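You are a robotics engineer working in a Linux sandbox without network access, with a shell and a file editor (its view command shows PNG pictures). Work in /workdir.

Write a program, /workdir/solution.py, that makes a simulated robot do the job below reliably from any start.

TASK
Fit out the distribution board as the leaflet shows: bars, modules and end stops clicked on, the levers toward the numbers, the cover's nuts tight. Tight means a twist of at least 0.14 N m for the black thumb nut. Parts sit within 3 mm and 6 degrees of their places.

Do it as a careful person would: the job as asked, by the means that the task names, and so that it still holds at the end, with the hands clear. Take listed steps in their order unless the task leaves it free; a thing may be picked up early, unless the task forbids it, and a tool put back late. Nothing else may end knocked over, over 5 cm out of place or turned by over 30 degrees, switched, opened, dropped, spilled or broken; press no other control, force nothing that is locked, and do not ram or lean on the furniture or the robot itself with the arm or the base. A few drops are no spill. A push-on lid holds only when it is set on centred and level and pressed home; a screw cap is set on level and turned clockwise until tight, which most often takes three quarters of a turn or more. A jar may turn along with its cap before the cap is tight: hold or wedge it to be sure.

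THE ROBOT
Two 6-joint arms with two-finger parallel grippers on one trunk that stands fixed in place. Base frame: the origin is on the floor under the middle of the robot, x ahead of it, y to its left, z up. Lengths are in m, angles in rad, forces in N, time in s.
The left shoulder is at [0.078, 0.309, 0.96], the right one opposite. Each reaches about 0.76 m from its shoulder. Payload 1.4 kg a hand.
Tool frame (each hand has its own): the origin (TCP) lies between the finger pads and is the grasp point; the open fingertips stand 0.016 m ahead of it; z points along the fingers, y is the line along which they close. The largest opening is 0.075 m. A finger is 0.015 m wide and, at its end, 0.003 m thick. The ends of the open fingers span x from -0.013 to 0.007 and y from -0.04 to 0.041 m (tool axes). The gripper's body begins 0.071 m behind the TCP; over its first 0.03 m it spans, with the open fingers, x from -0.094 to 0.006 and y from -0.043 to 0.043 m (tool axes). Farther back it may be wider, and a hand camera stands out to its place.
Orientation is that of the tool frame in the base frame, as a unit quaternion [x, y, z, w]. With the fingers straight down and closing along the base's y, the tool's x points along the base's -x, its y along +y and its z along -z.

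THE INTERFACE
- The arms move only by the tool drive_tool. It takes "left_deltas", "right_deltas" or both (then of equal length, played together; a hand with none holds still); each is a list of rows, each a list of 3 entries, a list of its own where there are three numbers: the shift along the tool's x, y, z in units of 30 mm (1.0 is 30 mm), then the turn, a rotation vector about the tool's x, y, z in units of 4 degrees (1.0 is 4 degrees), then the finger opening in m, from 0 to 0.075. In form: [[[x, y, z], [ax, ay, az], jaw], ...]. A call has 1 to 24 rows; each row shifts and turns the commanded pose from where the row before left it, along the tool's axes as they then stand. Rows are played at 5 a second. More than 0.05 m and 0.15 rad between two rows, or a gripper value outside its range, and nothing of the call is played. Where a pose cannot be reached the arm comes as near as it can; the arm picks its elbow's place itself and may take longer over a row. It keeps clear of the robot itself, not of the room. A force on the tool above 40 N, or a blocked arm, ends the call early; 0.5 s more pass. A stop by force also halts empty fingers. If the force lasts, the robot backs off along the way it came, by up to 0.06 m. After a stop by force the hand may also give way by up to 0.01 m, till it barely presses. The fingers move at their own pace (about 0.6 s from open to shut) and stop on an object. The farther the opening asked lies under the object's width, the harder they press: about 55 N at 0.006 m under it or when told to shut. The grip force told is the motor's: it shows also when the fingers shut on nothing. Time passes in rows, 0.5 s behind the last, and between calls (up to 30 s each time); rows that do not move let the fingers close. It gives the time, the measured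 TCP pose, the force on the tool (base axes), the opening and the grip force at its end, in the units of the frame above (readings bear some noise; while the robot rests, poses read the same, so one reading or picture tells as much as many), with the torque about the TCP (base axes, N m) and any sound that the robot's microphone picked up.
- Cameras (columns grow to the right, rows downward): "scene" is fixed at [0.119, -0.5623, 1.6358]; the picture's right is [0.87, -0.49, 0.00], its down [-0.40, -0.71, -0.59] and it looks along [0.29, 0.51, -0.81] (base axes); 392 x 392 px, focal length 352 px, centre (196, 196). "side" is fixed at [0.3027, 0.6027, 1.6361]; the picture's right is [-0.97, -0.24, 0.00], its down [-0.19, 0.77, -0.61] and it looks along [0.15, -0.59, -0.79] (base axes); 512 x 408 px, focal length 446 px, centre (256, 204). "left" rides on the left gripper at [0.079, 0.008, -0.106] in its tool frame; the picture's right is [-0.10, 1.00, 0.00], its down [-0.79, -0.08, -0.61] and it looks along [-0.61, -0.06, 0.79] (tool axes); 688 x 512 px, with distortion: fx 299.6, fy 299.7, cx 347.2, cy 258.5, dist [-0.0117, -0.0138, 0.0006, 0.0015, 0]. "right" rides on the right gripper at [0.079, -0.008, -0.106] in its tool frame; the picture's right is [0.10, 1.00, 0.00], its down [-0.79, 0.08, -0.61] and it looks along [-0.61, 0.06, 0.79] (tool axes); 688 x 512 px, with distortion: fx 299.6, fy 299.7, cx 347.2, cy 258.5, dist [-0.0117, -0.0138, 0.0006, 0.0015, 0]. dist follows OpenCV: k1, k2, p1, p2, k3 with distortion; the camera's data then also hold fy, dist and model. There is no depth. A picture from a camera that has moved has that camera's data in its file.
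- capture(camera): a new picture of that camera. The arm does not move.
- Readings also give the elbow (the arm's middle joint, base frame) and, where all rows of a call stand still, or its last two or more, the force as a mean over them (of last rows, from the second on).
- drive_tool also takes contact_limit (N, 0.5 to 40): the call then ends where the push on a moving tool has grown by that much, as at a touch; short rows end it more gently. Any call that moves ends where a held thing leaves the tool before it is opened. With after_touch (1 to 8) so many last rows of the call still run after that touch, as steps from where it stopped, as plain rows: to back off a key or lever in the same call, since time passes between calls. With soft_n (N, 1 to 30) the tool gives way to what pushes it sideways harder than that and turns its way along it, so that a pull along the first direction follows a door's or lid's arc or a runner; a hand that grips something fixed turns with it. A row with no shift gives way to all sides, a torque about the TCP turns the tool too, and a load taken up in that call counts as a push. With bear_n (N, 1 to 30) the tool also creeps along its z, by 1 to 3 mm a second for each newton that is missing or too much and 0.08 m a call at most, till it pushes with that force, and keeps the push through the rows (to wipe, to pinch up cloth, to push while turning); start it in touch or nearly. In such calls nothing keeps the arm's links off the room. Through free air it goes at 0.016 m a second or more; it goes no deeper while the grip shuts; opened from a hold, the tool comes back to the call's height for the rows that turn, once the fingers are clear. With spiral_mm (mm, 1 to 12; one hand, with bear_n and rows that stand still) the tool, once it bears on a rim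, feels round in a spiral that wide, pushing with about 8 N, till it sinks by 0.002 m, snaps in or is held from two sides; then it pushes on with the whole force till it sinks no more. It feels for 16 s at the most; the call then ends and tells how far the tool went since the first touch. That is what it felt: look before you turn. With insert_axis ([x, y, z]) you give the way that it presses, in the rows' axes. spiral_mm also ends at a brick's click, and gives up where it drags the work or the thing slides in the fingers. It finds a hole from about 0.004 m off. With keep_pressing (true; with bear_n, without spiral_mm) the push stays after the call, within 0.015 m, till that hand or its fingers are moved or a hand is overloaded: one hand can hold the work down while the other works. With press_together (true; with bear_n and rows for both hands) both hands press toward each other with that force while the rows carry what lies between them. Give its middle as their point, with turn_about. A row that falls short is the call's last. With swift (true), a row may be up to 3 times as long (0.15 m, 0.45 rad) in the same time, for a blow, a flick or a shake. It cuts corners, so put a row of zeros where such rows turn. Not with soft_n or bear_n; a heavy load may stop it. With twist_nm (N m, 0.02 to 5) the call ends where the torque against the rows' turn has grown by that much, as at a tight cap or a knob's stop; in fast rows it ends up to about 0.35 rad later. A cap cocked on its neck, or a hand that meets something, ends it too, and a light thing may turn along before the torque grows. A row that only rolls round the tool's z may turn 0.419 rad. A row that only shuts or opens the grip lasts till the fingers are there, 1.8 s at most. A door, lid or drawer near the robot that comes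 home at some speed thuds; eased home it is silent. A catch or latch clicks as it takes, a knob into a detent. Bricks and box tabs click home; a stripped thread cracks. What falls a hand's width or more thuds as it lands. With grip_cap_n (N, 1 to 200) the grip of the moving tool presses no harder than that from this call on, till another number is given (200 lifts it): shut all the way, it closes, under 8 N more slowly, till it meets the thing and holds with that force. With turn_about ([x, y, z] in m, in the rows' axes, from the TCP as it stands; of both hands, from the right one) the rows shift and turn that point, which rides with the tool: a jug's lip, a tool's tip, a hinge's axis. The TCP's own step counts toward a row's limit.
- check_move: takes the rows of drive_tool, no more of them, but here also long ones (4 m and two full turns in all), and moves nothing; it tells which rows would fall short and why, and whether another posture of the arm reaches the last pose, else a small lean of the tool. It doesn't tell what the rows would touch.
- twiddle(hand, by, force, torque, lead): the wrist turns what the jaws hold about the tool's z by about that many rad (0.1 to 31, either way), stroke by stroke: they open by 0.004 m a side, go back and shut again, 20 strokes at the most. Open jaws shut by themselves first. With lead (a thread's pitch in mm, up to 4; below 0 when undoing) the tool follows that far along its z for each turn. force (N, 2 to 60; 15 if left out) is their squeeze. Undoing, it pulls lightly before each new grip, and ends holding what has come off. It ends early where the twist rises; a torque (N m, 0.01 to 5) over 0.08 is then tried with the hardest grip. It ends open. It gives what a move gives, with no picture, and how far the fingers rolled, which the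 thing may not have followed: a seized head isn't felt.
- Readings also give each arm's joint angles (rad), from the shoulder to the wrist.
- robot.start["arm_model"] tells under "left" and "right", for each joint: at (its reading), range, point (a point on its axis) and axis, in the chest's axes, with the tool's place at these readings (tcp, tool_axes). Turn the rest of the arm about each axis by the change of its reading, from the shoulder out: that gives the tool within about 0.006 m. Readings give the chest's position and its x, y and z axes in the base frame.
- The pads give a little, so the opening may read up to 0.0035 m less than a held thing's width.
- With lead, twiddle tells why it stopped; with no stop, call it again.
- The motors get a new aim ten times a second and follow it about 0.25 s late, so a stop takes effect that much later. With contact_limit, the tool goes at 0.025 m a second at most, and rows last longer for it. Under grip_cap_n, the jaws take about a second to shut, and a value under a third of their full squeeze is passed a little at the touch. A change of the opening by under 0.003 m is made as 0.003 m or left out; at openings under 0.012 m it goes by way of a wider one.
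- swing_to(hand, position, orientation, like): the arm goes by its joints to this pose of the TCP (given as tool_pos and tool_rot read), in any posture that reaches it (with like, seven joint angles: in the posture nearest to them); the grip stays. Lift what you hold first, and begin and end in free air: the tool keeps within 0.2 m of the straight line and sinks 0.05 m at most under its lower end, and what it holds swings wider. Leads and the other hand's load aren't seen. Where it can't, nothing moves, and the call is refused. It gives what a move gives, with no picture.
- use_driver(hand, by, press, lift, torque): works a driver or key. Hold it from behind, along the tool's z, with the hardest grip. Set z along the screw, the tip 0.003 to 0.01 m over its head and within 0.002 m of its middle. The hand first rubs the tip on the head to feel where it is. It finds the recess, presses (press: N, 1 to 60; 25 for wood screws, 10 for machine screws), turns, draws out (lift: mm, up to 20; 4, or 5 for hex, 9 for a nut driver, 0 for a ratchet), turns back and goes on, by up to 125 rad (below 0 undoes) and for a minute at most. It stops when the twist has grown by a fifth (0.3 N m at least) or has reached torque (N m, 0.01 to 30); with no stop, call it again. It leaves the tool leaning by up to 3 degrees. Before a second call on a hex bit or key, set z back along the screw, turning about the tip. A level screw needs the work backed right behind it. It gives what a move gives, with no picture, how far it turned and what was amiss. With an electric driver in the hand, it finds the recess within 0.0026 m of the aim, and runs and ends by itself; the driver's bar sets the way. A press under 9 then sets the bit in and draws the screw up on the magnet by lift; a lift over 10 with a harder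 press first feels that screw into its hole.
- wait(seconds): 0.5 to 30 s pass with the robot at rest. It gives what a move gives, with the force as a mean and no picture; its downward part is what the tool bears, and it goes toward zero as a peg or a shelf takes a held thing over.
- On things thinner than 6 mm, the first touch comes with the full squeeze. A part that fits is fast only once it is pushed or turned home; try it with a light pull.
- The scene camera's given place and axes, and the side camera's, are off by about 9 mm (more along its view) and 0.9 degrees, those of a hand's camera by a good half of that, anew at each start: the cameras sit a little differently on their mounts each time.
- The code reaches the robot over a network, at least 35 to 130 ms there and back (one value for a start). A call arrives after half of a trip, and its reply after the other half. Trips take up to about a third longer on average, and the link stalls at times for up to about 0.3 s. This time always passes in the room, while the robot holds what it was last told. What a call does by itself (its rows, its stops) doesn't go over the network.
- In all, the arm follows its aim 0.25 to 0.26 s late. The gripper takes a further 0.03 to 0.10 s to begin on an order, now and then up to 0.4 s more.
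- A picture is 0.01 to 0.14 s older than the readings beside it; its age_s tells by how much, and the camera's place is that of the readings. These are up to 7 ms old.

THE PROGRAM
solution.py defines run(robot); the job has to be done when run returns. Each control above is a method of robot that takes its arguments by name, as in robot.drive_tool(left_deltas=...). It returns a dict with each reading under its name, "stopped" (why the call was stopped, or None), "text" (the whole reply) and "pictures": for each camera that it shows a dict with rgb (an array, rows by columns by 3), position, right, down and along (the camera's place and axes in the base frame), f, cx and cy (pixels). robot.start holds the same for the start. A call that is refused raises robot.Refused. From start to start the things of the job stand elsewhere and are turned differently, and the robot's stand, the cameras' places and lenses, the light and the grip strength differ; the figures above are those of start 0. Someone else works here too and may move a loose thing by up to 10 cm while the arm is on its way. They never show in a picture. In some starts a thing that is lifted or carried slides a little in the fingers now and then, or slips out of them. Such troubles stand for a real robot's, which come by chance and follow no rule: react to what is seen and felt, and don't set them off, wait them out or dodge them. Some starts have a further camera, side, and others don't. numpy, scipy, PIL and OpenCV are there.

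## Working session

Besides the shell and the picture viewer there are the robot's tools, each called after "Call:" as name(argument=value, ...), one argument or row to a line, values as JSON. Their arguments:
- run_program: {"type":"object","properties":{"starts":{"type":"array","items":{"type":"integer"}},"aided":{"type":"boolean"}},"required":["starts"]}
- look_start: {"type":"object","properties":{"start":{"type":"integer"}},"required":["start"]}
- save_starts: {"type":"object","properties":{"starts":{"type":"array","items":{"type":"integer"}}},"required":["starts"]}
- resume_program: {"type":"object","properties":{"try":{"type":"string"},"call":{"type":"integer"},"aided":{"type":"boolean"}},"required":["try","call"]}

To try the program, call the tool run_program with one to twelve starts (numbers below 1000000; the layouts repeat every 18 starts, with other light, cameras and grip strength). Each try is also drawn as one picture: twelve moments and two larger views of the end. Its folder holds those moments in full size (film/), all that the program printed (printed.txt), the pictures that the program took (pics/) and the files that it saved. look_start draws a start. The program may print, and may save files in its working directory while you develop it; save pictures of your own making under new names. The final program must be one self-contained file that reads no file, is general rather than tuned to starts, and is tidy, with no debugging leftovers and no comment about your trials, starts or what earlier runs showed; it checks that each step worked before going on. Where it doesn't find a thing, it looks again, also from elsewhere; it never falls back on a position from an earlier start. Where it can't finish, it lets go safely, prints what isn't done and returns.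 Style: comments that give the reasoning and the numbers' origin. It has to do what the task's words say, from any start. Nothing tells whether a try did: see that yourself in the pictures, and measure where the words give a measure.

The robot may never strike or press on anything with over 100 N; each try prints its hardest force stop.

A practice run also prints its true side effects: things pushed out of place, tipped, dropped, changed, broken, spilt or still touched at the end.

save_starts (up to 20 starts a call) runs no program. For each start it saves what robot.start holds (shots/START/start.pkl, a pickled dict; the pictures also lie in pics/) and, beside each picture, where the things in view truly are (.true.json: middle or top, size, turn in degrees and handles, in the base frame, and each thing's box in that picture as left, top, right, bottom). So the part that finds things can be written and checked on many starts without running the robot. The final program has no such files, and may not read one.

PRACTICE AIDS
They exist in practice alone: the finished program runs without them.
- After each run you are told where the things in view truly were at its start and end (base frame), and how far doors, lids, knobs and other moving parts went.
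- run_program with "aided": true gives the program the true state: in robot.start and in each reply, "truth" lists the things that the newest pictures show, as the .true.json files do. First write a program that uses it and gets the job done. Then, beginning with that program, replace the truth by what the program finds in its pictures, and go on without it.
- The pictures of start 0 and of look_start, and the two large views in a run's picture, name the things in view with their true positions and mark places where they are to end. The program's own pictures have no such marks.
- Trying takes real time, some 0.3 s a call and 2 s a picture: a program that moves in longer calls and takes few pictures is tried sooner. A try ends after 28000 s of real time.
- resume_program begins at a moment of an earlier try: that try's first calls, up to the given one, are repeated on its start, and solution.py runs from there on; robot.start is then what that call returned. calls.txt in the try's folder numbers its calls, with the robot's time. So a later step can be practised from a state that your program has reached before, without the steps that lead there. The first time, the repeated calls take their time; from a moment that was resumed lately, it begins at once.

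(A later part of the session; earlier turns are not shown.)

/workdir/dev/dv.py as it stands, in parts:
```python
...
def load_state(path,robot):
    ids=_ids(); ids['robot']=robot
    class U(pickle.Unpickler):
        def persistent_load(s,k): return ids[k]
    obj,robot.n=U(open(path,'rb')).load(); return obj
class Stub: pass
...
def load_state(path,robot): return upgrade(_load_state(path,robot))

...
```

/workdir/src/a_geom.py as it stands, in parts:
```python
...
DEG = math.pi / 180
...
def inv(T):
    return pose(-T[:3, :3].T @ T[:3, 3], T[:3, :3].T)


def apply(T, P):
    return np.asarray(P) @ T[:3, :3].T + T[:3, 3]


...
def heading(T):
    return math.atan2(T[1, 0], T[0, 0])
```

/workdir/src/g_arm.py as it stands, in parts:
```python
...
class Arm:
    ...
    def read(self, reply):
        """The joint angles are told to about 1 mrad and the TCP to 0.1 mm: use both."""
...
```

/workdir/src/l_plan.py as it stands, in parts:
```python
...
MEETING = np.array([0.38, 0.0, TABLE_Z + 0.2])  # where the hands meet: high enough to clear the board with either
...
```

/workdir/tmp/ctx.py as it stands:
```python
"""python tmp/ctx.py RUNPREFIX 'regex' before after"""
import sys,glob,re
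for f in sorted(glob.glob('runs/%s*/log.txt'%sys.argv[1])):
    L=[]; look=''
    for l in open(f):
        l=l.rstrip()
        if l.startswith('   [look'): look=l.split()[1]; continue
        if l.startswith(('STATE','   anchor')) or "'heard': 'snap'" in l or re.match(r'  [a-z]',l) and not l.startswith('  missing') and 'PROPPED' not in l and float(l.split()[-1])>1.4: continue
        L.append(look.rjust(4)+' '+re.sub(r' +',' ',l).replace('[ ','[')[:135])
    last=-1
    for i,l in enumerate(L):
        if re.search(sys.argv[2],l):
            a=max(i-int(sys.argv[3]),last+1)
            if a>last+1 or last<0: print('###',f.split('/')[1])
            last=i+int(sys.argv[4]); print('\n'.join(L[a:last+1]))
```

```bash
cd /workdir; ls -d runs/*_start3 runs/*_start111 runs/*_start129 runs/*_start147 2>/dev/null; cat runs/055_start147/printed.txt | head -30; ls runs/056_start147 | head -30; python tmp/ctx.py 052_start129 'blue bar' 0 40 | head -90
```

```text
runs/006_start3
runs/012_start3
runs/032_start3
runs/035_start3
runs/036_start3
runs/040_start3
runs/041_start3
runs/043_start3
runs/044_start3
runs/045_start3
runs/046_start3
runs/050_start111
runs/052_start129
runs/055_start147
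runs/056_start147
blue bar: the blue bar does not go in
blue bar: something is in the way of the blue bar
green bar: the green bar has slipped from the right hand
Not done: green bar, cable entry, cable entry, main switch, leakage breaker, yellow breaker, blue breaker, blue breaker, red breaker, green breaker, red breaker, green breaker, blank module, end stop, end stop, busbar, cover, thumb nut, thumb nut.
calls.txt
film
film.png
pics
printed.txt
solution.py
### 052_start129
     ===== 0 blue bar
     PLAN blue bar piL0/22 ofL47/22 taR49/12 fiR41/12 5.1 t=29 call 29 cpu 49
  31  locate blue bar edges 0.91/92 colours 0.96 shown 1.00 [-0.009 0.566 0.184] [0.059 -0.01 -0.125]
  36  locate blue bar edges 0.89/91 colours 0.96 shown 1.00 [-0.054 0.557 -0.131] [0.021 -0.024 0.07 ]
  36  closed 21.4 on 22.0 miss [-0.218 0.321 0.472]
  36  held blue bar edges 0.89/0 colours 0.95 shown 1.00 [-0. -0.5 -0.3][-0.1 -0.5 0.1] wide 0.89 [-0.1 -0.4 -0.2][-1.6 -0.2 0. ]
  41 PLAN blue bar ofL47/22 taR49/12 fiR41/12 4.8 t=71 call 41 cpu 53
  41  held blue bar edges 0.79/0 colours 0.94 shown 1.00 [0.5 -0.3 -0.7][-0.2 -2.1 -0.4] wide 0.85 [0.6 -0.5 -0.6][-3.5 -2.2 -0.2]
  45  locate blue bar edges 0.76/111 colours 0.75 shown 0.97 [-2.731 -0.635 2.31 ] [-2.307 2.443 -0.528]
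  47  locate blue bar edges 0.72/110 colours 0.77 shown 0.98 [-0.431 0.951 -0.787] [0.038 1.001 0.395]
  47  closed 12.2 on 12.0 miss [-0.133 0.586 -0.335]
  47  held blue bar edges 0.81/0 colours 0.81 shown 1.00 [-1.3 -0.3 -0.4][-0.2 -2.9 0. ] wide 0.80 [-1.6 -0.3 0.1][-0.3 -3.1 0.1]
  53 PLAN blue bar fiR38/12 3.4 t=91 call 53 cpu 55
  53  held blue bar edges 0.76/0 colours 0.79 shown 1.00 [-1. -0.2 0. ][-0.3 -2.2 0.2] wide 0.71 [-1.2 -0.3 0.1][-0.6 -2.6 0.6]
  55  held blue bar edges 0.65/0 colours 0.81 shown 1.00 [0.2 -0.2 0.3][-0.2 0.1 0.1] wide 0.66 [-1.2 -0.2 0.1][-0.4 -2.6 0.5]
  60  hover off [0.8 0. 6.7] turn [-0.9 -0.1 -0. ] F [4. 0.6 0.5] w 12.2 [0.439 -0.119 0.743]
  60  lowered off [2.7 0.7 6.6] turn [0.4 -0.3 -0.2] F [-4.1 -0.7 4.8] w 12.2 [0.439 -0.119 0.743] aim [0. 0.]
  60  pressed off [1.8 -0.6 4.8] turn [0. -0.1 -0.2] F [-4. -0.9 4.5] w 12.2 [0.439 -0.119 0.743] False
  60  hover off [0.9 -1. 9.2] turn [-0. 0.3 0.3] F [-6.6 -1.7 0.9] w 12.2 [0.439 -0.119 0.743]
  60  lowered off [1.4 0.1 4.6] turn [0.9 -0.1 -0.2] F [13.2 1. 3.7] w 12.2 [0.439 -0.119 0.743] aim [-0. -1.]
  60  pressed off [-0.5 -1.5 1.1] turn [0.6 0.8 -0.6] F [-1. 0.6 1.6] w 12.2 [0.439 -0.119 0.743] False
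  71  locate blue bar edges 0.72/132 colours 0.79 shown 1.00 [-0.747 0.209 3.796] [1.599 -0.79 0.016]
  71  rests [-0.592 0.517 3.772] [1.59 -0.797 0.017] 1.51
  71 PLAN blue bar piR32/12!~-5 fiR30/12 4.9 t=115 call 71 cpu 59
  74  locate blue bar edges 0.77/103 colours 0.56 shown 0.99 [1.753 -0.058 -3.415] [-0.504 -6.258 -0.04 ]
  74  settle 3 [0.934 0.806 -2.439] miss 2.4 room 0.27 [7.9 0.6 -0.5]
  79  locate blue bar edges 0.62/106 colours 0.70 shown 0.99 [-0.246 0.454 0.211] [-1.684 1.986 -0.23 ]
  79  closed 12.2 on 12.0 miss [0.545 -0.796 -1.895]
  79  held blue bar edges 0.76/0 colours 0.47 shown 1.00 [-0.8 0.5 0.2][-0.2 5.8 0.1] wide 0.71 [-0.9 0.5 0.3][-0.1 6.1 0.1]
  84 PLAN blue bar fiR26/12 3.3 t=135 call 84 cpu 61
  84  held blue bar edges 0.83/0 colours 0.53 shown 1.00 [-1. 0.4 0.5][0.4 5.8 0.3] wide 0.83 [-0.8 0.5 -0.1][0.5 6.2 0.3]
  86  held blue bar edges 0.79/0 colours 0.55 shown 1.00 [-0.9 0.5 0.2][-0.1 5.7 0.2] wide 0.79 [-0.9 0.5 0.1][-0.1 6. 0.1]
  91  settle 4 [1.662 0.868 1.307] miss 1.9 room 0.30 [11.2 0.5 -1.1]
  91  hover off [3. 0.9 9.5] turn [0. -0.7 -0.2] F [11.2 0.5 -1.1] w 12.2 [0.439 -0.119 0.743]
  91  lowered off [1.3 -0.4 2. ] turn [0. -0.3 -0.2] F [6.4 0.4 1.8] w 12.2 [0.439 -0.119 0.743] aim [0. 0.]
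  91  pressed off [1.3 -0.1 -0.2] turn [0.5 -0.1 -0.7] F [1.3 -0.5 2.5] w 12.2 [0.439 -0.119 0.743] False
 100  locate blue bar edges 0.70/110 colours 0.62 shown 0.99 [0.901 -0.37 1.942] [0.282 -2.711 0.098]
 100  rests [1.403 -0.319 1.918] [0.259 -2.703 0.099] 1.33
 100  settle 3 [2.675 -0.016 3.405] miss 2.9 room 0.25 [-3.3 -0.5 -0.3]
 100  * pressed home True
 100 ===== 1 green bar
 100 PLAN green bar piR20/22 ofR52/22 taL45/12 seL10/12 piR20/12 fiR21/12 5.6 t=164 call 108 cpu 65
 110  locate green bar edges 0.61/111 colours 0.81 shown 1.00 [0.896 -0.969 0.134] [-0.017 0.01 -0.309]
 112  locate green bar edges 0.54/111 colours 0.53 shown 1.00 [-0.019 0.374 0.086] [-0.012 0.007 0.006]
 112  closed 21.4 on 22.0 miss [-0.294 -0.749 0.387]
 112  held green bar edges 0.53/0 colours 0.51 shown 1.00 [-0.4 0.3 -0.4][-0. 0.2 -0.2] wide 0.54 [-0.3 0.3 -0.7][0. 0.1 -0.3]
 119 PLAN green bar ofR52/22 taL45/12 seL10/12 piR20/12 fiR21/12 5.4 t=180 call 119 cpu 69
 119  held green bar edges 0.72/0 colours 0.57 shown 1.00 [-0.4 0.3 -0.6][-0.2 -0.1 -0.4] wide 0.70 [0.4 0.6 -2.6][-0.5 1. -0.3]
 123  locate green bar edges 0.70/98 colours 0.64 shown 0.95 [-1.695 2.292 1.773] [-2.334 2.368 -2.842]
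 125  locate green bar edges 0.61/95 colours 0.60 shown 0.96 [-0.056 0.133 -0.154] [-1.189 0.19 -0.49 ]
 125  closed 12.2 on 12.0 miss [0.608 -0.26 0.724]
 125  held green bar edges 0.44/0 colours 0.64 shown 1.00 [-0.4 0.3 0.2][-0. -0.1 0.6] wide 0.40 [-0.5 0.2 0.3][0.4 -0.9 0.8]
 133 PLAN green bar seL10/12 piR20/12 fiR21/12 4.1 t=202 call 133 cpu 74
 133  held green bar edges 0.38/0 colours 0.65 shown 1.00 [0. -0.4 -0. ][-0.4 -0.2 0.2] wide 0.39 [0. -0.1 -0.1][-2.4 0.1 0.1]
 139  locate green bar edges 0.43/111 colours 0.78 shown 1.00 [-2.69 3.065 0.132] [0.01 0.028 0.165]
 139 PLAN green bar piR20/12 fiR21/12 3.0 t=215 call 139 cpu 77
 142  locate green bar edges 0.77/135 colours 0.85 shown 1.00 [0.054 -0.138 0.229] [0.001 0.043 -0.221]
 144  locate green bar edges 0.67/133 colours 0.81 shown 1.00 [0.38 -0.117 0.126] [-0.012 0.024 -0.121]
 144  closed 12.2 on 12.0 miss [0.107 -0.074 1.357]
 144  held green bar edges 0.75/0 colours 0.83 shown 1.00 [-0.1 -0. -0.2][-0. 0.3 0.3] wide 0.74 [0.6 -0. -4.7][-0.2 -2.3 0.5]
 147 PLAN green bar fiR22/12 2.9 t=232 call 147 cpu 79
 147  held green bar edges 0.79/0 colours 0.85 shown 1.00 [-0. 0.1 -0.4][-0. 0.3 0.4] wide 0.80 [0.2 0. -0.7][-0.2 1. 0.4]
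 149  held green bar edges 0.78/0 colours 0.85 shown 1.00 [-0. 0.1 -0.1][0.1 0.4 0.4] wide 0.76 [0.1 0.1 -0.4][-0.1 0.6 0.4]
 153  hover off [1. -0.5 9.5] turn [-0.3 0.4 -0. ] F [1.2 -0.2 1.5] w 12.2 [0.439 -0.119 0.743]
 153  lowered off [0.5 -1.6 2.9] turn [-0. -0.2 -0.2] F [-7.8 -1.7 5.1] w 12.2 [0.439 -0.119 0.743] aim [0. 0.]
 153  pressed off [1.2 -0.6 3.8] turn [-0.2 -0. -0.1] F [12.6 1.9 4. ] w 12.2 [0.439 -0.119 0.743] False
 153  settle 4 [-1.172 -0.534 -2.866] miss 1.5 room 0.55 [-8.8 -0.4 -1.6]
 153  hover off [-0.4 0.8 5.8] turn [-0.1 0.3 0.1] F [-8.8 -0.4 -1.6] w 12.2 [0.439 -0.119 0.743]
 153  lowered off [2.3 1.7 4.1] turn [-0. -0.4 0.1] F [-6.5 -1. 0.6] w 12.2 [0.439 -0.119 0.743] aim [0. 0.5]
 153  pressed off [0.1 0.4 0.9] turn [-0.3 -0.1 -0.1] F [-8.6 -0.7 2.9] w 12.2 [0.439 -0.119 0.743] False
 165  locate green bar edges 0.64/128 colours 0.83 shown 1.00 [-0.251 -0.362 3.407] [2.358 -1.93 -0.187]
 165  rests [0.112 0.089 3.386] [2.343 -1.941 -0.187] 1.47
 165 PLAN green bar piR14/12~-5 fiR13/12 4.2 t=256 call 165 cpu 85
 168  locate green bar edges 0.57/128 colours 0.87 shown 1.00 [0.095 -0.225 -1.951] [0.399 0.712 0.122]
 168  settle 3 [-2.263 1.297 0.357] miss 2.6 room 0.31 [6. 0.2 0.4]
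 173  locate green bar edges 0.52/123 colours 0.85 shown 1.00 [0.189 -0.018 -0.521] [-0.436 -1.215 -0.389]
 173  settle 5 [0.8 1.555 2.382] miss 2.4 room 0.41 [1. -0.1 1.5]
```

```bash
cd /workdir; cat tmp/carry.py tmp/drops.py; sed -n 135,152p dev/dv.py; cat src/f_calibration.py
```

```text
exec(open("dev/head.txt").read())
import glob,pickle
rows=[]; 
for d in sorted(glob.glob('runs/%s_start*'%sys.argv[1])):
    s=int(d.split('start')[1]); robot=Stub(); robot.start=pickle.load(open(f'shots/{s}/start.pkl','rb'))
    sc=load_state(sorted(glob.glob(d+'/p1.state'))[0],robot); B=inv(sc.base.T)
    f=open(d+'/moves.pkl','rb'); mine=[]
    while True:
        try: m=pickle.load(f)
        except EOFError: break
        if m['held'] and m['who'][1] in('travel',) and m['held']!='cover':
            P=np.array([apply(B@sc.calibration.tool(m['side'],q),PAD) for q in [m['before']]+list(m['cmds'])])
            edge=np.minimum(P[:,:2]-sc.table_low,sc.table_high-P[:,:2]).min(1)
            inb=(np.abs(P[:,0])<.085)&(np.abs(P[:,1])<.15)
            mine.append((m['who'][2],m['held'],len(P),edge[0],edge[-1],edge.min(),P[:,2].max(),m['n']))
            for k,(e,p,i) in enumerate(zip(edge,P,inb)): rows.append((e,p[2],i,m['who'][2]=='hand_over',k))
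    print(d,sc.base.T[:2,3].round(3),sc.table_low.round(3),sc.table_high.round(3),len(mine),'ho',sum(x[0]=='hand_over' for x in mine))
    for x in mine:
        if x[5]<min(x[3],x[4],0.06)-0.015: print('    ',x[0],x[1],'rows',x[2],'edge start %.0f end %.0f min %.0f top %.0f'%tuple(1e3*v for v in x[3:7]),x[7])
R=np.array(rows,float); print(len(R))
for lim in(0,.02,.04,.06,.08,.1): print('edge<',lim,'%.3f'%(R[:,0]<lim).mean(),' early rows %.3f'%(R[R[:,4]<10,0]<lim).mean())
print('in base',R[:,2].mean(),'height pct',np.percentile(R[:,1],[10,50,75,90]),'handover share',R[:,3].mean())
exec(open('dev/head.txt').read())
import glob,pickle,re,os
out=[]
for d in sorted(glob.glob('runs/0[45]*')):
    if not os.path.exists(d+'/log.txt'): continue
    L=open(d+'/log.txt').read().split('\n'); drops=[l for l in L if l.startswith('DROP')]
    if not drops: continue
    s=int(d.split('start')[1]); robot=Stub(); robot.start=None
    ns=sorted(int(os.path.basename(p)[1:-6]) for p in glob.glob(d+'/a*.state'))
    for l in drops:
        m=re.match(r'DROP (.*) \[(.*)\] height (-?\d+) call (\d+)',l); name,p,h,n=m.group(1),np.array(m.group(2).split(),float),int(m.group(3)),int(m.group(4))
        later=[k for k in ns if k>n]
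        if not later: print(d,name,h,'no later state'); continue
        try: sc=load_state(d+'/a%d.state'%later[0],robot)
        except Exception as e: print(d,e); continue
        c=[t for t in sc.things if t.kind.name==name and not t.fitted]
        if not c: print(d,name,h,'not found',later[0]-n); continue
        t=min(c,key=lambda t:norm(t.middle()[:2]-p[:2])); b=apply(inv(sc.base.T),p)
        out.append((h,norm(t.middle()[:2]-p[:2])*1e3,name,t.flat,b[:2].round(2),d[5:],later[0]-n))
for o in sorted(out,key=lambda o:o[0]): print('h %3d moved %3.0f'%o[:2],*o[2:])
    n=view.arm.robot.n
    st=dict(n=n,arm=view.arm.name,T=view.T,f=view.f,centre=view.centre,k=view.k,base=scene.base.T,things=[(t.kind.name,t.T,t.fitted,t.flat) for t in scene.things],hand=[b.T for b in view.hand],stand=[f.T for f in scene.fixtures],jpg=cv2.imencode('.jpg',view.rgb[...,::-1],[1,95])[1])
    pickle.dump(st,open('looks.pkl','ab')); print('   [look %d %s]'%(n,view.arm.name))
def dev_run(robot,resume=None,first=0,last=99,per_part=170,go_on=0):
    """the job with checkpoints"""
    robot=Counted(robot)
    if not resume:
        d='/workdir/shots/'+os.getcwd().split('start')[-1]; os.makedirs(d,exist_ok=True)
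        if not os.path.exists(d+'/start.pkl'): pickle.dump(dict(robot.start),open(d+'/start.pkl','wb'))
    scene=load_state(resume,robot) if resume else Scene(robot)
    if not resume and not begin(scene): return
    for k,(name,place) in list(enumerate(SEATS))[first:last]:
        print('=====',k,name); save_state('p%d'%k,scene,robot); robot.limit=robot.n+per_part
        try: ok=install(scene,KINDS[name],seat_of(scene,place))
        except Watchdog: ok=False; print('WATCHDOG')
        if not ok:
            print('GAVE UP',name); go_on-=1
            if go_on<0: break


# ---------------------------------------------------------------------------
# Where the hands truly are. The motors' readings are off by degrees, so a
# Kalman filter learns each arm's errors, and the board's place, from pictures.
# ---------------------------------------------------------------------------
class Calibration:
    # For each arm: joint zeros (6), sag of three joints under the hand's weight (3), the twist of the shoulder (6)
    # and of the tool (6), and a remainder (6) that holds only near the posture in which it was seen.
    ARM_SPREAD = np.concatenate([[0.035] * 6, [0.04, 0.06, 0.08], [4 * MM] * 3, [0.012] * 3, [1.5 * MM] * 3, [0.01] * 3,
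                                 [0.7 * MM] * 3, [0.003] * 3])
    PART = {1: slice(3, 30), -1: slice(30, 57)}
    REMAINDER_REACH = 0.5  # rad of joint travel over which the remainder fades

    def __init__(self):
        # The state begins with the board's x, y and heading: somewhere in front of the robot, facing it.
        self.x = np.concatenate([[0.5], np.zeros(56)])
        self.P = np.diag(np.concatenate([[0.08, 0.15, 0.2], self.ARM_SPREAD, self.ARM_SPREAD]) ** 2)
        self.first_x, self.first_P = self.x.copy(), self.P.copy()
        self.seen_at = {1: np.zeros(6), -1: np.zeros(6)}

    def board(self):
        return pose((self.x[0], self.x[1], TABLE_Z), rz(self.x[2]))

    def zeros(self, side):
        """The usual gap between the motors' readings and the true angles: zeros, and sag at a middling reach."""
        x = self.x[self.PART[side]]
        return x[:6] + np.concatenate([[0], x[6:9] * (0.4, 0.25, 0.03), [0, 0]])

    def fading(self, side, q):
        return math.exp(-0.5 * (norm(q - self.seen_at[side]) / self.REMAINDER_REACH) ** 2)

    def tool(self, side, q, x=None):
        """The true pose of the tool at these motor angles."""
        x = self.x[self.PART[side]] if x is None else x
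        T, points, axes = chain(side, q)
        levers = np.cross(axes[1:4], apply(T, (-0.04, 0, -0.11)) - points[1:4]) @ -Z
        T = forward(side, q + x[:6] + np.concatenate([[0], x[6:9] * levers, [0, 0]]))
        T = twisted(T, x[9:15], shoulder(side)) @ pose(x[15:18], rot(x[18:21]))
        return twisted(T, x[21:] * self.fading(side, q))

    def rough_motors(self, side, T):
        """Motor angles and room for a stack of true poses, good to a few millimetres."""
        stand = twisted(np.eye(4), self.x[self.PART[side]][9:15], shoulder(side))
        return inverse(side, inv(stand) @ T, self.zeros(side))

    def motors(self, side, T):
        """The motor angles that put the tool truly there, and the room left to the limits."""
        aim = T
        for _ in range(4):
            q, room = self.rough_motors(side, aim)
            miss = T @ inv(self.tool(side, q))
            if room < -0.1 or norm(apply(miss, T[:3, 3]) - T[:3, 3]) < 0.02 * MM:
                break
            aim = miss @ aim
        return q, room

    def move_to(self, side, q):
        """Let the remainder fade before a picture from a new posture is used."""
        keep, last = self.fading(side, q), np.arange(57)[self.PART[side]][21:]
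        self.x[last] *= keep
        self.P[last] *= keep
        self.P[:, last] *= keep
        self.P[last, last] += (1 - keep ** 2) * self.ARM_SPREAD[21:] ** 2 + (0.1 * self.ARM_SPREAD[21:]) ** 2
        self.seen_at[side] = q

    def sensitivity(self, side, q, pivot):
        """How the hand twists about the pivot with each unknown."""
        x = self.x[self.PART[side]]
        T = self.tool(side, q)
        H = np.zeros((6, 57))
        H[:, self.PART[side]] = np.array([twist_between(T, self.tool(side, q, x + 1e-6 * e)) for e in np.eye(27)]).T / 1e-6
        H[:3] -= skew(pivot - T[:3, 3]) @ H[3:]
        return H

    def board_sensitivity(self, pivot):
        H = np.zeros((6, 57))
        H[0, 0] = H[1, 1] = H[5, 2] = 1
        H[:3, 2] = cross(Z, pivot - self.board()[:3, 3])
        return H

    def learn(self, H, prior, twist, covariance):
        """Take over what a fit found, which began from the prior H P H' plus the doubt about the thing itself."""
        gain = self.P @ H.T @ np.linalg.inv(prior)
        self.x += gain @ twist
        self.P -= gain @ (prior - covariance) @ gain.T
        self.P = (self.P + self.P.T) / 2

    def refit(self, sightings):
        """Begin afresh from sightings of the board: (side, motor angles, its pose in the tool frame, covariance).

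        While the errors are still degrees, the filter's straight-line updates mislead it; solving for all at once does not.
        """
        remainders = np.r_[24:30, 51:57]
        self.x[remainders] = 0
        for _ in range(4):
            A = np.linalg.inv(self.first_P)
            b = A @ (self.first_x - self.x)
            pivot = self.board()[:3, 3]
            for side, q, seen, covariance in sightings:
                self.seen_at[side] = q
                H = self.board_sensitivity(pivot) - self.sensitivity(side, q, pivot)
                local = H[:, remainders]
                W = np.linalg.inv(covariance + local @ self.first_P[np.ix_(remainders, remainders)] @ local.T)
                H[:, remainders] = 0
                miss = twist_between(self.board(), self.tool(side, q) @ seen)
                A, b = A + H.T @ W @ H, b + H.T @ W @ miss
            self.P = np.linalg.inv(A)
            self.x += self.P @ b

    def fix_board(self):
        """From now on places count from where the board is believed to stand; the doubt passes to the arms."""
        self.P -= self.P[:, :3] @ np.linalg.solve(self.P[:3, :3], self.P[:3])
```

```bash
cd /workdir; python tmp/ctx.py 054 'in the way of the cover' 7 12 | head -90; python tmp/carry.py 054 | head -40
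```

```text
### 054_start132
 759  locate cover edges 0.64/210 colours 0.77 [-0.07 0.487 0.042] [0.043 -0.026 -0.078]
 759  settle 5 [0.919 0.763 0.368] miss 1.2 room 0.41 [8.6 3.3 -0.7]
 759  closed 7.7 on 6.2 miss [-2.558 -0.178 -0.479]
 759  held cover edges 0.79/0 shown 1.00 [-3.2 -0. -1.6][-0.2 0.5 -0.2] wide 0.78 [-3.2 -0. -1.6][-0.2 0.5 -0.2]
 767 PLAN cover fiR51/6 1.0 t=1210 call 767 cpu 237
 767  held cover edges 0.81/0 shown 1.00 [-3.2 -0.1 -1.6][0.2 0.4 0. ] wide 0.80 [-3.3 -0.1 -1.5][0.2 0.4 0. ]
 769  held cover edges 0.77/0 shown 0.93 [-1.7 0.4 -3.3][0.2 0.4 -0.3] wide 0.76 [-3.2 0.1 -1.4][0.2 0.4 -0.1]
 772 cover: something is in the way of the cover
 772 PLAN cover seR51/6 piR20/6 fiR20/6 1.5 t=1222 call 774 cpu 241
 772  held cover edges 0.41/0 shown 1.00 [-0.7 0.6 -2.6][0.1 1.4 -0.5] wide 0.38 [1.9 0.7 -6.9][-1.2 1.2 -0.6]
 781  locate cover edges 0.67/329 colours 0.73 [0.294 4.145 -0.05 ] [-0.021 -0.094 0.033]
 781 PLAN cover piR20/6 fiR20/6 0.5 t=1236 call 781 cpu 248
 783  locate cover edges 0.77/361 colours 0.84 [1.071 -1.365 -0.309] [0.017 -0.099 -0.55 ]
 785  locate cover edges 0.68/305 colours 0.86 [0.334 -0.152 0.164] [-0.073 0.009 0.058]
 785  closed 7.7 on 6.2 miss [0.672 -0.409 0.075]
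 785  held cover edges 0.68/0 shown 1.00 [-0.1 0.2 -0.3][0. -0. -0.] wide 0.68 [-0.1 0.2 -0.3][0. -0. -0.]
 790 PLAN cover fiR20/6 0.2 t=1252 call 790 cpu 250
 790  held cover edges 0.83/0 shown 1.00 [-0. 0.1 -0.2][-0.1 0. -0. ] wide 0.83 [-0. 0.1 -0.3][-0.1 0. -0. ]
 793  held cover edges 0.74/0 shown 0.98 [0. 0.2 -0.2][-0.1 -0.1 -0.1] wide 0.74 [0. 0.2 -0.3][-0.1 -0.1 -0.1]
 796  settle 4 [-1.461 -1.913 -1.992] miss 2.5 room 0.65 [0.3 -0.1 -2.5]
### 054_start133
 746  locate cover edges 0.74/320 colours 0.90 [1.129 0.745 0.334] [-0.018 -0.089 0.212]
 749  locate cover edges 0.70/286 colours 0.86 [-0.753 -0.511 -1.214] [-0.079 0.333 -0.286]
 749  closed 7.8 on 6.2 miss [-0.179 -1.245 -2.317]
 749  held cover edges 0.79/0 shown 1.00 [-2.2 0.1 -2.1][-0.1 1. 0.3] wide 0.78 [-2.1 0.1 -2.2][-0.1 1. 0.2]
 755 PLAN cover fiR31/6 0.4 t=1154 call 755 cpu 238
 755  held cover edges 0.79/0 shown 1.00 [-2.2 0.1 -2.2][-0.3 1. 0.1] wide 0.79 [-2.2 0.1 -2.2][-0.3 1. 0.2]
 757  held cover edges 0.79/0 shown 0.97 [-2.2 0. -2.2][-0.2 0.8 0.1] wide 0.79 [-2.2 0.1 -2.2][-0.2 0.8 0.1]
 760 cover: something is in the way of the cover
 760 PLAN cover fiR31/6 1.1 t=1166 call 762 cpu 241
 760  held cover edges 0.81/0 shown 1.00 [-1.7 0.1 -2.4][-0.2 0.7 -0. ] wide 0.81 [-2.2 0.1 -2.2][-0.2 0.8 0. ]
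 764  settle 3 [-0.49 -2.099 -1.837] miss 2.2 room 0.82 [1.2 0.2 -1.6]
 764  held cover edges 0.77/0 shown 0.98 [-2.1 0.1 -2.2][-0.2 0.8 0.1] wide 0.76 [-2.1 0.1 -2.3][-0.2 0.8 0.1]
 769  settle 4 [-2.473 -0.853 -1.412] miss 2.6 room 0.99 [-1.6 0. -2.4]
 769  hover off [2.5 0.9 15.6] turn [0.4 -0.1 0. ] F [-1.6 0. -2.4] w 7.8
 769  lowered off [0.4 -0. -0.8] turn [0.1 0.1 -0.1] F [3.4 2. 0.9] w 7.8 aim [0. 0.]
 769  pressed off [0.3 0.2 -0.3] turn [0.1 0.1 -0.1] F [-1.9 -0.7 -2.7] w 7.8 False
 778  locate cover edges 0.74/282 colours 0.84 [0.244 -0.394 -0.29 ] [-0.201 -0.226 -0.335]
 778  rests [-0.369 0.494 -0.288] [0.198 0.229 -0.335] 1.58
 778 ===== 18 thumb nut
 778 PLAN thumb nut piL10/22 fiL10/22 0.1 t=1184 call 778 cpu 244
### 054_start135
 725  settle 3 [0.88 0.115 2.622] miss 1.2 room 0.46 [-8.2 -3.4 -0.1]
 730  locate cover edges 0.65/289 colours 0.84 [-0.093 0.762 -0.079] [0.029 -0.031 0.096]
 730  closed 7.7 on 6.2 miss [-5.594 -0.03 -1.722]
 730  held cover edges 0.81/0 shown 1.00 [-4.7 0.2 -1. ][-0.6 0.8 0. ] wide 0.80 [-5. 0.2 -0.8][-0.6 0.9 0.1]
 735 PLAN cover fiR42/6 0.6 t=1142 call 735 cpu 226
 735  held cover edges 0.75/0 shown 1.00 [-5.1 0.1 -0.8][-0.7 0.8 0.2] wide 0.75 [-5.2 0.1 -0.8][-0.7 0.8 0.2]
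 737  held cover edges 0.76/0 shown 0.96 [-5. 0.1 -0.8][-0.6 0.7 0.1] wide 0.76 [-5.2 0.1 -0.7][-0.6 0.8 0.2]
 740 cover: something is in the way of the cover
 740 PLAN cover fiR42/6 1.3 t=1154 call 742 cpu 229
 740  held cover edges 0.76/0 shown 1.00 [-5.1 0.1 -0.8][-0.6 0.7 0.2] wide 0.76 [-5.7 0.1 -0.2][-0.6 0.8 0.2]
 744  settle 3 [-2.585 -1.091 -1.508] miss 2.8 room 0.89 [3.7 1.3 -1.4]
 744  held cover edges 0.68/0 shown 0.97 [-5.7 0.1 -0.3][-0.5 0.9 0.3] wide 0.68 [-5.7 0.1 -0.4][-0.5 0.9 0.3]
 749  settle 4 [-2.368 -1.062 -1.075] miss 2.6 room 0.89 [0.5 0. -1.3]
 749  hover off [2.4 1. 15.9] turn [0.5 -0.6 -0.1] F [0.5 0. -1.3] w 7.7
 749  lowered off [0.1 -0.3 -0.9] turn [0.1 -0.2 -0.1] F [-3.1 -1.5 1.6] w 7.7 aim [0. 0.]
 749  pressed off [1.7 -1.9 -0.5] turn [0.2 -0.3 0. ] F [-1.2 -1.4 -2.4] w 7.7 False
 758  locate cover edges 0.79/265 colours 0.84 [0.354 0.414 -0.468] [-0.105 -0.085 -0.109]
 758  rests [-0.395 -0.343 -0.459] [0.107 0.083 -0.109] 1.63
 758 ===== 18 thumb nut
 758 PLAN thumb nut piL20/22 fiL20/22 0.4 t=1173 call 758 cpu 232
### 054_start141
 742  settle 3 [-2.217 1.813 -5.342] miss 3.3 room 0.69 [-1.8 0.8 -0.1]
 747  locate cover edges 0.62/325 colours 0.82 [-0.079 -0.909 0.047] [-0.02 -0.039 0.116]
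 747  closed 7.6 on 6.2 miss [-4.132 4.811 -0.082]
 747  held cover edges 0.72/0 shown 1.00 [-4.7 -0.3 0.3][-0.1 1.3 0.1] wide 0.71 [-4.7 -0.3 0.3][-0.1 1.2 0.1]
 754 PLAN cover fiL42/6 0.7 t=1158 call 754 cpu 240
 754  held cover edges 0.71/0 shown 1.00 [-4.7 -0.3 0.2][-0.4 0.7 0. ] wide 0.71 [-5. -0.2 0.4][-0.4 0.8 -0. ]
 756  held cover edges 0.72/0 shown 0.96 [-4.3 -0.4 0.1][-0.5 0.6 0.2] wide 0.74 [-4.7 -0.3 0.3][-0.4 0.7 0.1]
 759 cover: something is in the way of the cover
 759 PLAN cover seL42/6 piL10/6 fiL10/6 1.3 t=1169 call 761 cpu 243
 759  held cover edges 0.68/0 shown 1.00 [-4.6 -0.3 0.2][-0.2 0.7 0.1] wide 0.68 [-4.6 -0.3 0.1][-0.2 0.7 0.1]
 768  locate cover edges 0.77/345 colours 0.87 [4.481 0.795 0.772] [0.35 -0.02 -0.044]
 768 PLAN cover piL10/6 fiL10/6 0.5 t=1184 call 768 cpu 249
 770  locate cover edges 0.79/328 colours 0.93 [0.045 0.175 -0.051] [0.162 0.042 -0.19 ]
 772  locate cover edges 0.77/261 colours 0.87 [0.071 -0.221 0.243] [0.057 0.048 0.068]
 772  closed 7.6 on 6.2 miss [-0.549 0.09 -0.835]
 772  held cover edges 0.77/0 shown 1.00 [-0.4 -0.2 -0.4][0. -0.1 -0. ] wide 0.77 [-0.4 -0.2 -0.5][0.1 -0.1 -0. ]
 780 PLAN cover fiL10/6 0.1 t=1199 call 780 cpu 251
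 780  held cover edges 0.71/0 shown 1.00 [-0.4 -0.2 -0.4][0.1 -0.1 0. ] wide 0.72 [-0.4 -0.2 -0.5][0.1 -0.1 0. ]
 783  settle 3 [-0.719 1.172 -0.378] miss 1.4 room 0.34 [-0.4 -0.2 -2.9]
 783  held cover edges 0.72/0 shown 1.00 [-0.4 -0.2 -0.4][0.1 -0. -0. ] wide 0.73 [-0.4 -0.2 -0.4][0.1 -0. -0. ]
### 054_start142
 649  locate cover edges 0.78/355 colours 0.90 [-0.454 -1.718 -0.566] [0.051 0.144 0.027]
 653  locate cover edges 0.58/267 colours 0.83 [0.16 0.62 0.574] [-0.016 -0.033 -0.069]
 653  closed 7.7 on 6.2 miss [-4.157 2.144 -1.215]
 653  held cover edges 0.75/0 shown 1.00 [-3.9 -0.2 -2.9][0.5 1.3 -0.1] wide 0.73 [-3.9 -0.2 -3. ][0.5 1.3 -0.1]
 660 PLAN cover fiL52/6 1.0 t=1046 call 660 cpu 199
runs/054_start132 [0.483 0.011] [-0.206 -0.38 ] [0.378 0.598] 45 ho 7
runs/054_start133 [ 0.47  -0.043] [-0.206 -0.38 ] [0.376 0.598] 45 ho 5
runs/054_start134 [ 0.475 -0.04 ] [-0.204 -0.38 ] [0.376 0.598] 43 ho 8
runs/054_start135 [ 0.479 -0.037] [-0.204 -0.38 ] [0.378 0.598] 44 ho 5
runs/054_start136 [ 0.473 -0.041] [-0.206 -0.38 ] [0.378 0.598] 38 ho 6
runs/054_start137 [ 0.487 -0.025] [-0.206 -0.38 ] [0.378 0.598] 42 ho 4
runs/054_start138 [ 0.488 -0.036] [-0.204 -0.38 ] [0.376 0.598] 51 ho 6
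runs/054_start139 [ 0.495 -0.039] [-0.204 -0.382] [0.374 0.598] 41 ho 7
runs/054_start140 [ 0.493 -0.04 ] [-0.204 -0.38 ] [0.378 0.598] 40 ho 9
runs/054_start141 [0.481 0.015] [-0.204 -0.38 ] [0.378 0.598] 42 ho 8
runs/054_start142 [0.494 0.016] [-0.204 -0.38 ] [0.374 0.598] 37 ho 4
runs/054_start143 [ 0.48  -0.032] [-0.204 -0.38 ] [0.372 0.598] 44 ho 9
8191
edge< 0 0.000  early rows 0.000
edge< 0.02 0.003  early rows 0.005
edge< 0.04 0.022  early rows 0.027
edge< 0.06 0.062  early rows 0.072
edge< 0.08 0.193  early rows 0.214
edge< 0.1 0.318  early rows 0.339
in base 0.29495788060065925 height pct [0.073 0.131 0.16  0.185] handover share 0.16151874008057623Exception ignored on flushing sys.stdout:
BrokenPipeError: [Errno 32] Broken pipe
```

```bash
cd /workdir; sed -n 1,75p src/h_things.py; grep -n "lag.command\|\.lead(" src/*.py; cat tmp/sub.py; ls tmp/*.py
```

```text
# ---------------------------------------------------------------------------
# Kinds of things, and finding them on the table
# ---------------------------------------------------------------------------
HALF_TURN = pose(R=rz(math.pi))
UPRIGHT, ON_TOP = [np.eye(3)], [rx(math.pi)]
ON_FLANK, ON_FACE = [rx(90 * DEG), rx(-90 * DEG)], [ry(90 * DEG), ry(-90 * DEG)]
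# A module that has fallen may also rest on the edges of its nose and of a shoulder, or on its lever.
ON_EDGES, ON_LEVER = [ry(129.8 * DEG), ry(-128.7 * DEG)], [ry(170.4 * DEG)]


class Kind:
    """A shape, how many there are, the ways in which it usually lies, those in which it may lie after a fall, and the
    turns that leave it the same."""

    def __init__(self, name, count, shape, rests, tumbles=(), same=()):
        self.name, self.count, self.shape = name, count, shape
        self.same = [np.eye(4)] + list(same)
        self.rests, self.tumbles = [self.resting(R) for R in rests], [self.resting(R) for R in tumbles]

    def resting(self, R):
        """Its pose when it lies in this way on the plane z = 0, with its middle over the origin."""
        middle = R @ self.shape.middle
        return pose((-middle[0], -middle[1], -(self.shape.corners @ R[2]).min()), R)


BASE_KIND = Kind("base", 1, BASE, UPRIGHT)
KINDS = {kind.name: kind for kind in (
    [Kind("cover", 1, COVER, UPRIGHT, [], [HALF_TURN])]
    + [Kind(band + " breaker", BANDS[2:].count(band), make_module(18, band), UPRIGHT + ON_FLANK, ON_FACE + ON_EDGES + ON_LEVER)
       for band in ("yellow", "blue", "red", "green")]
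    + [Kind(band + " bar", 1, make_bar(band), UPRIGHT + ON_FACE[:1], ON_TOP, [HALF_TURN]) for band in ("blue", "green")]
    + [Kind("main switch", 1, make_module(36, "red"), UPRIGHT + ON_FLANK, ON_FACE + ON_EDGES + ON_LEVER),
       Kind("leakage breaker", 1, make_module(36, "black"), UPRIGHT + ON_FLANK, ON_FACE + ON_EDGES + ON_LEVER),
       Kind("blank module", 1, make_module(18, None), UPRIGHT + ON_FLANK[:1], ON_FACE[:1] + ON_EDGES[:1] + ON_TOP, [HALF_TURN]),
       Kind("busbar", 1, BUSBAR, UPRIGHT + ON_FACE[:1], [], [HALF_TURN]),
       Kind("end stop", 2, STOP, UPRIGHT + ON_FLANK[:1], ON_FACE[:1] + ON_TOP, [HALF_TURN]),
       Kind("cable entry", 2, ENTRY, UPRIGHT + ON_FACE[:1], ON_FLANK[:1], [HALF_TURN]),
       Kind("thumb nut", 2, NUT, UPRIGHT, ON_TOP)])}


class Thing(Body):
    def __init__(self, kind, T):
        super().__init__(kind.shape, T)
        self.kind = kind
        self.fitted = False
        self.flat = True  # it lies on the bare table, which tells its height and tilt


def is_bar(thing):
    return thing.kind.name.endswith(" bar")


def is_module(shape):
    return shape.high[2] > 0.065


def look_alikes(thing):
    """Other kinds and poses that would fill nearly the same outline."""
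    shape = thing.shape
    if shape is BUSBAR:  # its pins repeat every 18 mm
        return [(thing.kind, thing.T @ pose((0, y * MM, 0))) for y in (-18, 18)]
    if shape.high[2] > 0.072:  # a module with a lever: the other way round, or with another colour
        return [(kind, thing.T @ turn) for kind in KINDS.values() for turn in (np.eye(4), HALF_TURN)
                if np.allclose(kind.shape.high, shape.high) and (kind is not thing.kind or turn is HALF_TURN)]
    return []


def footprint(body):
    return cv2.convexHull(apply(body.T, body.shape.corners)[:, :2].astype(np.float32))[:, 0]


def overlap(a, b):
    """The share of the smaller footprint that lies in the other."""
src/g_arm.py:140:        return [self.lag.command(q, q - before) for before, q in zip([self.q] + path, path)]
src/g_arm.py:146:        reply = play({self: self.lead(path)}, **options)
src/n_actions.py:185:    commands = arm.lead([arm.q] * 2 + path + path[-1:] * 2)
src/n_actions.py:223:        play({arm: [arm.lag.command(arm.q, np.zeros(6)) + share @ more for share in shares]})
def sub(f,a,b,n=1):
    f='/workdir/'+f; s=open(f).read(); assert a in s,(f,a); open(f,'w').write(s.replace(a,b) if n==0 else s.replace(a,b,n))
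tmp/b1.py
tmp/b2.py
tmp/b3.py
tmp/b4.py
tmp/b5.py
tmp/b6.py
tmp/bar1.py
tmp/bar2.py
tmp/bar3.py
tmp/bar4.py
tmp/c1.py
tmp/carry.py
tmp/cp.py
tmp/ctx.py
tmp/d1.py
tmp/d2.py
tmp/d3.py
tmp/d4.py
tmp/d5.py
tmp/d6.py
tmp/d7.py
tmp/d8.py
tmp/d9.py
tmp/dr.py
tmp/drops.py
tmp/e.py
tmp/e1.py
tmp/e2.py
tmp/e3.py
tmp/e4.py
tmp/e5.py
tmp/e6.py
tmp/e7.py
tmp/e8.py
tmp/ed.py
tmp/ends.py
tmp/fing.py
tmp/fs.py
tmp/fs2.py
tmp/h1.py
tmp/hs.py
tmp/lastpics.py
tmp/m1.py
tmp/m2.py
tmp/mod.py
tmp/multi.py
tmp/mv.py
tmp/mv2.py
tmp/n1.py
tmp/n2.py
tmp/n3.py
tmp/n4.py
tmp/n5.py
tmp/p.py
tmp/pics.py
tmp/prep.py
tmp/r1.py
tmp/s.py
tmp/scene0.py
tmp/sd.py
tmp/servo.py
tmp/sl.py
tmp/slips.py
tmp/sub.py
tmp/sv.py
tmp/t.py
tmp/t2.py
tmp/t3.py
tmp/wt.py
```

```bash
cd /workdir; python - <<'E'
exec(open('dev/head.txt').read())
import glob,pickle
for d in sorted(glob.glob('runs/05[24]_start*')):
    s=int(d.split('start')[1]); robot=Stub(); robot.start=None
    sc=load_state(d+'/p0.state',robot)
    print(s, s%18, sc.base.T[:2,3].round(3), '%.1f'%(heading(sc.base.T)/DEG), 'meeting in board', apply(inv(sc.base.T),MEETING)[:2].round(3))
E
```

```text
120 12 [ 0.488 -0.037] 0.5 meeting in board [-0.108  0.038]
121 13 [ 0.495 -0.038] 0.3 meeting in board [-0.115  0.039]
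122 14 [ 0.493 -0.039] 0.1 meeting in board [-0.113  0.04 ]
123 15 [0.481 0.016] 0.6 meeting in board [-0.101 -0.015]
124 16 [0.495 0.017] 0.8 meeting in board [-0.115 -0.015]
125 17 [ 0.48  -0.032] 0.8 meeting in board [-0.099  0.034]
126 0 [ 0.484 -0.046] -0.9 meeting in board [-0.105  0.045]
127 1 [ 0.489 -0.091] -0.3 meeting in board [-0.11  0.09]
128 2 [ 0.478 -0.039] -0.1 meeting in board [-0.098  0.038]
129 3 [ 0.54  -0.135] 0.5 meeting in board [-0.159  0.136]
130 4 [ 0.476 -0.084] 0.8 meeting in board [-0.095  0.086]
131 5 [ 0.475 -0.038] 0.6 meeting in board [-0.095  0.039]
132 6 [0.483 0.011] -0.1 meeting in board [-0.103 -0.012]
133 7 [ 0.47  -0.043] -0.8 meeting in board [-0.091  0.042]
134 8 [ 0.475 -0.04 ] -0.3 meeting in board [-0.095  0.039]
135 9 [ 0.479 -0.037] 0.4 meeting in board [-0.099  0.037]
136 10 [ 0.473 -0.041] -0.2 meeting in board [-0.094  0.041]
137 11 [ 0.487 -0.025] 1.9 meeting in board [-0.106  0.029]
138 12 [ 0.488 -0.036] 0.5 meeting in board [-0.108  0.037]
139 13 [ 0.495 -0.039] 0.2 meeting in board [-0.115  0.04 ]
140 14 [ 0.493 -0.04 ] 0.2 meeting in board [-0.113  0.04 ]
141 15 [0.481 0.015] 0.4 meeting in board [-0.101 -0.014]
142 16 [0.494 0.016] 1.0 meeting in board [-0.114 -0.014]
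143 17 [ 0.48  -0.032] 0.8 meeting in board [-0.099  0.033]
```

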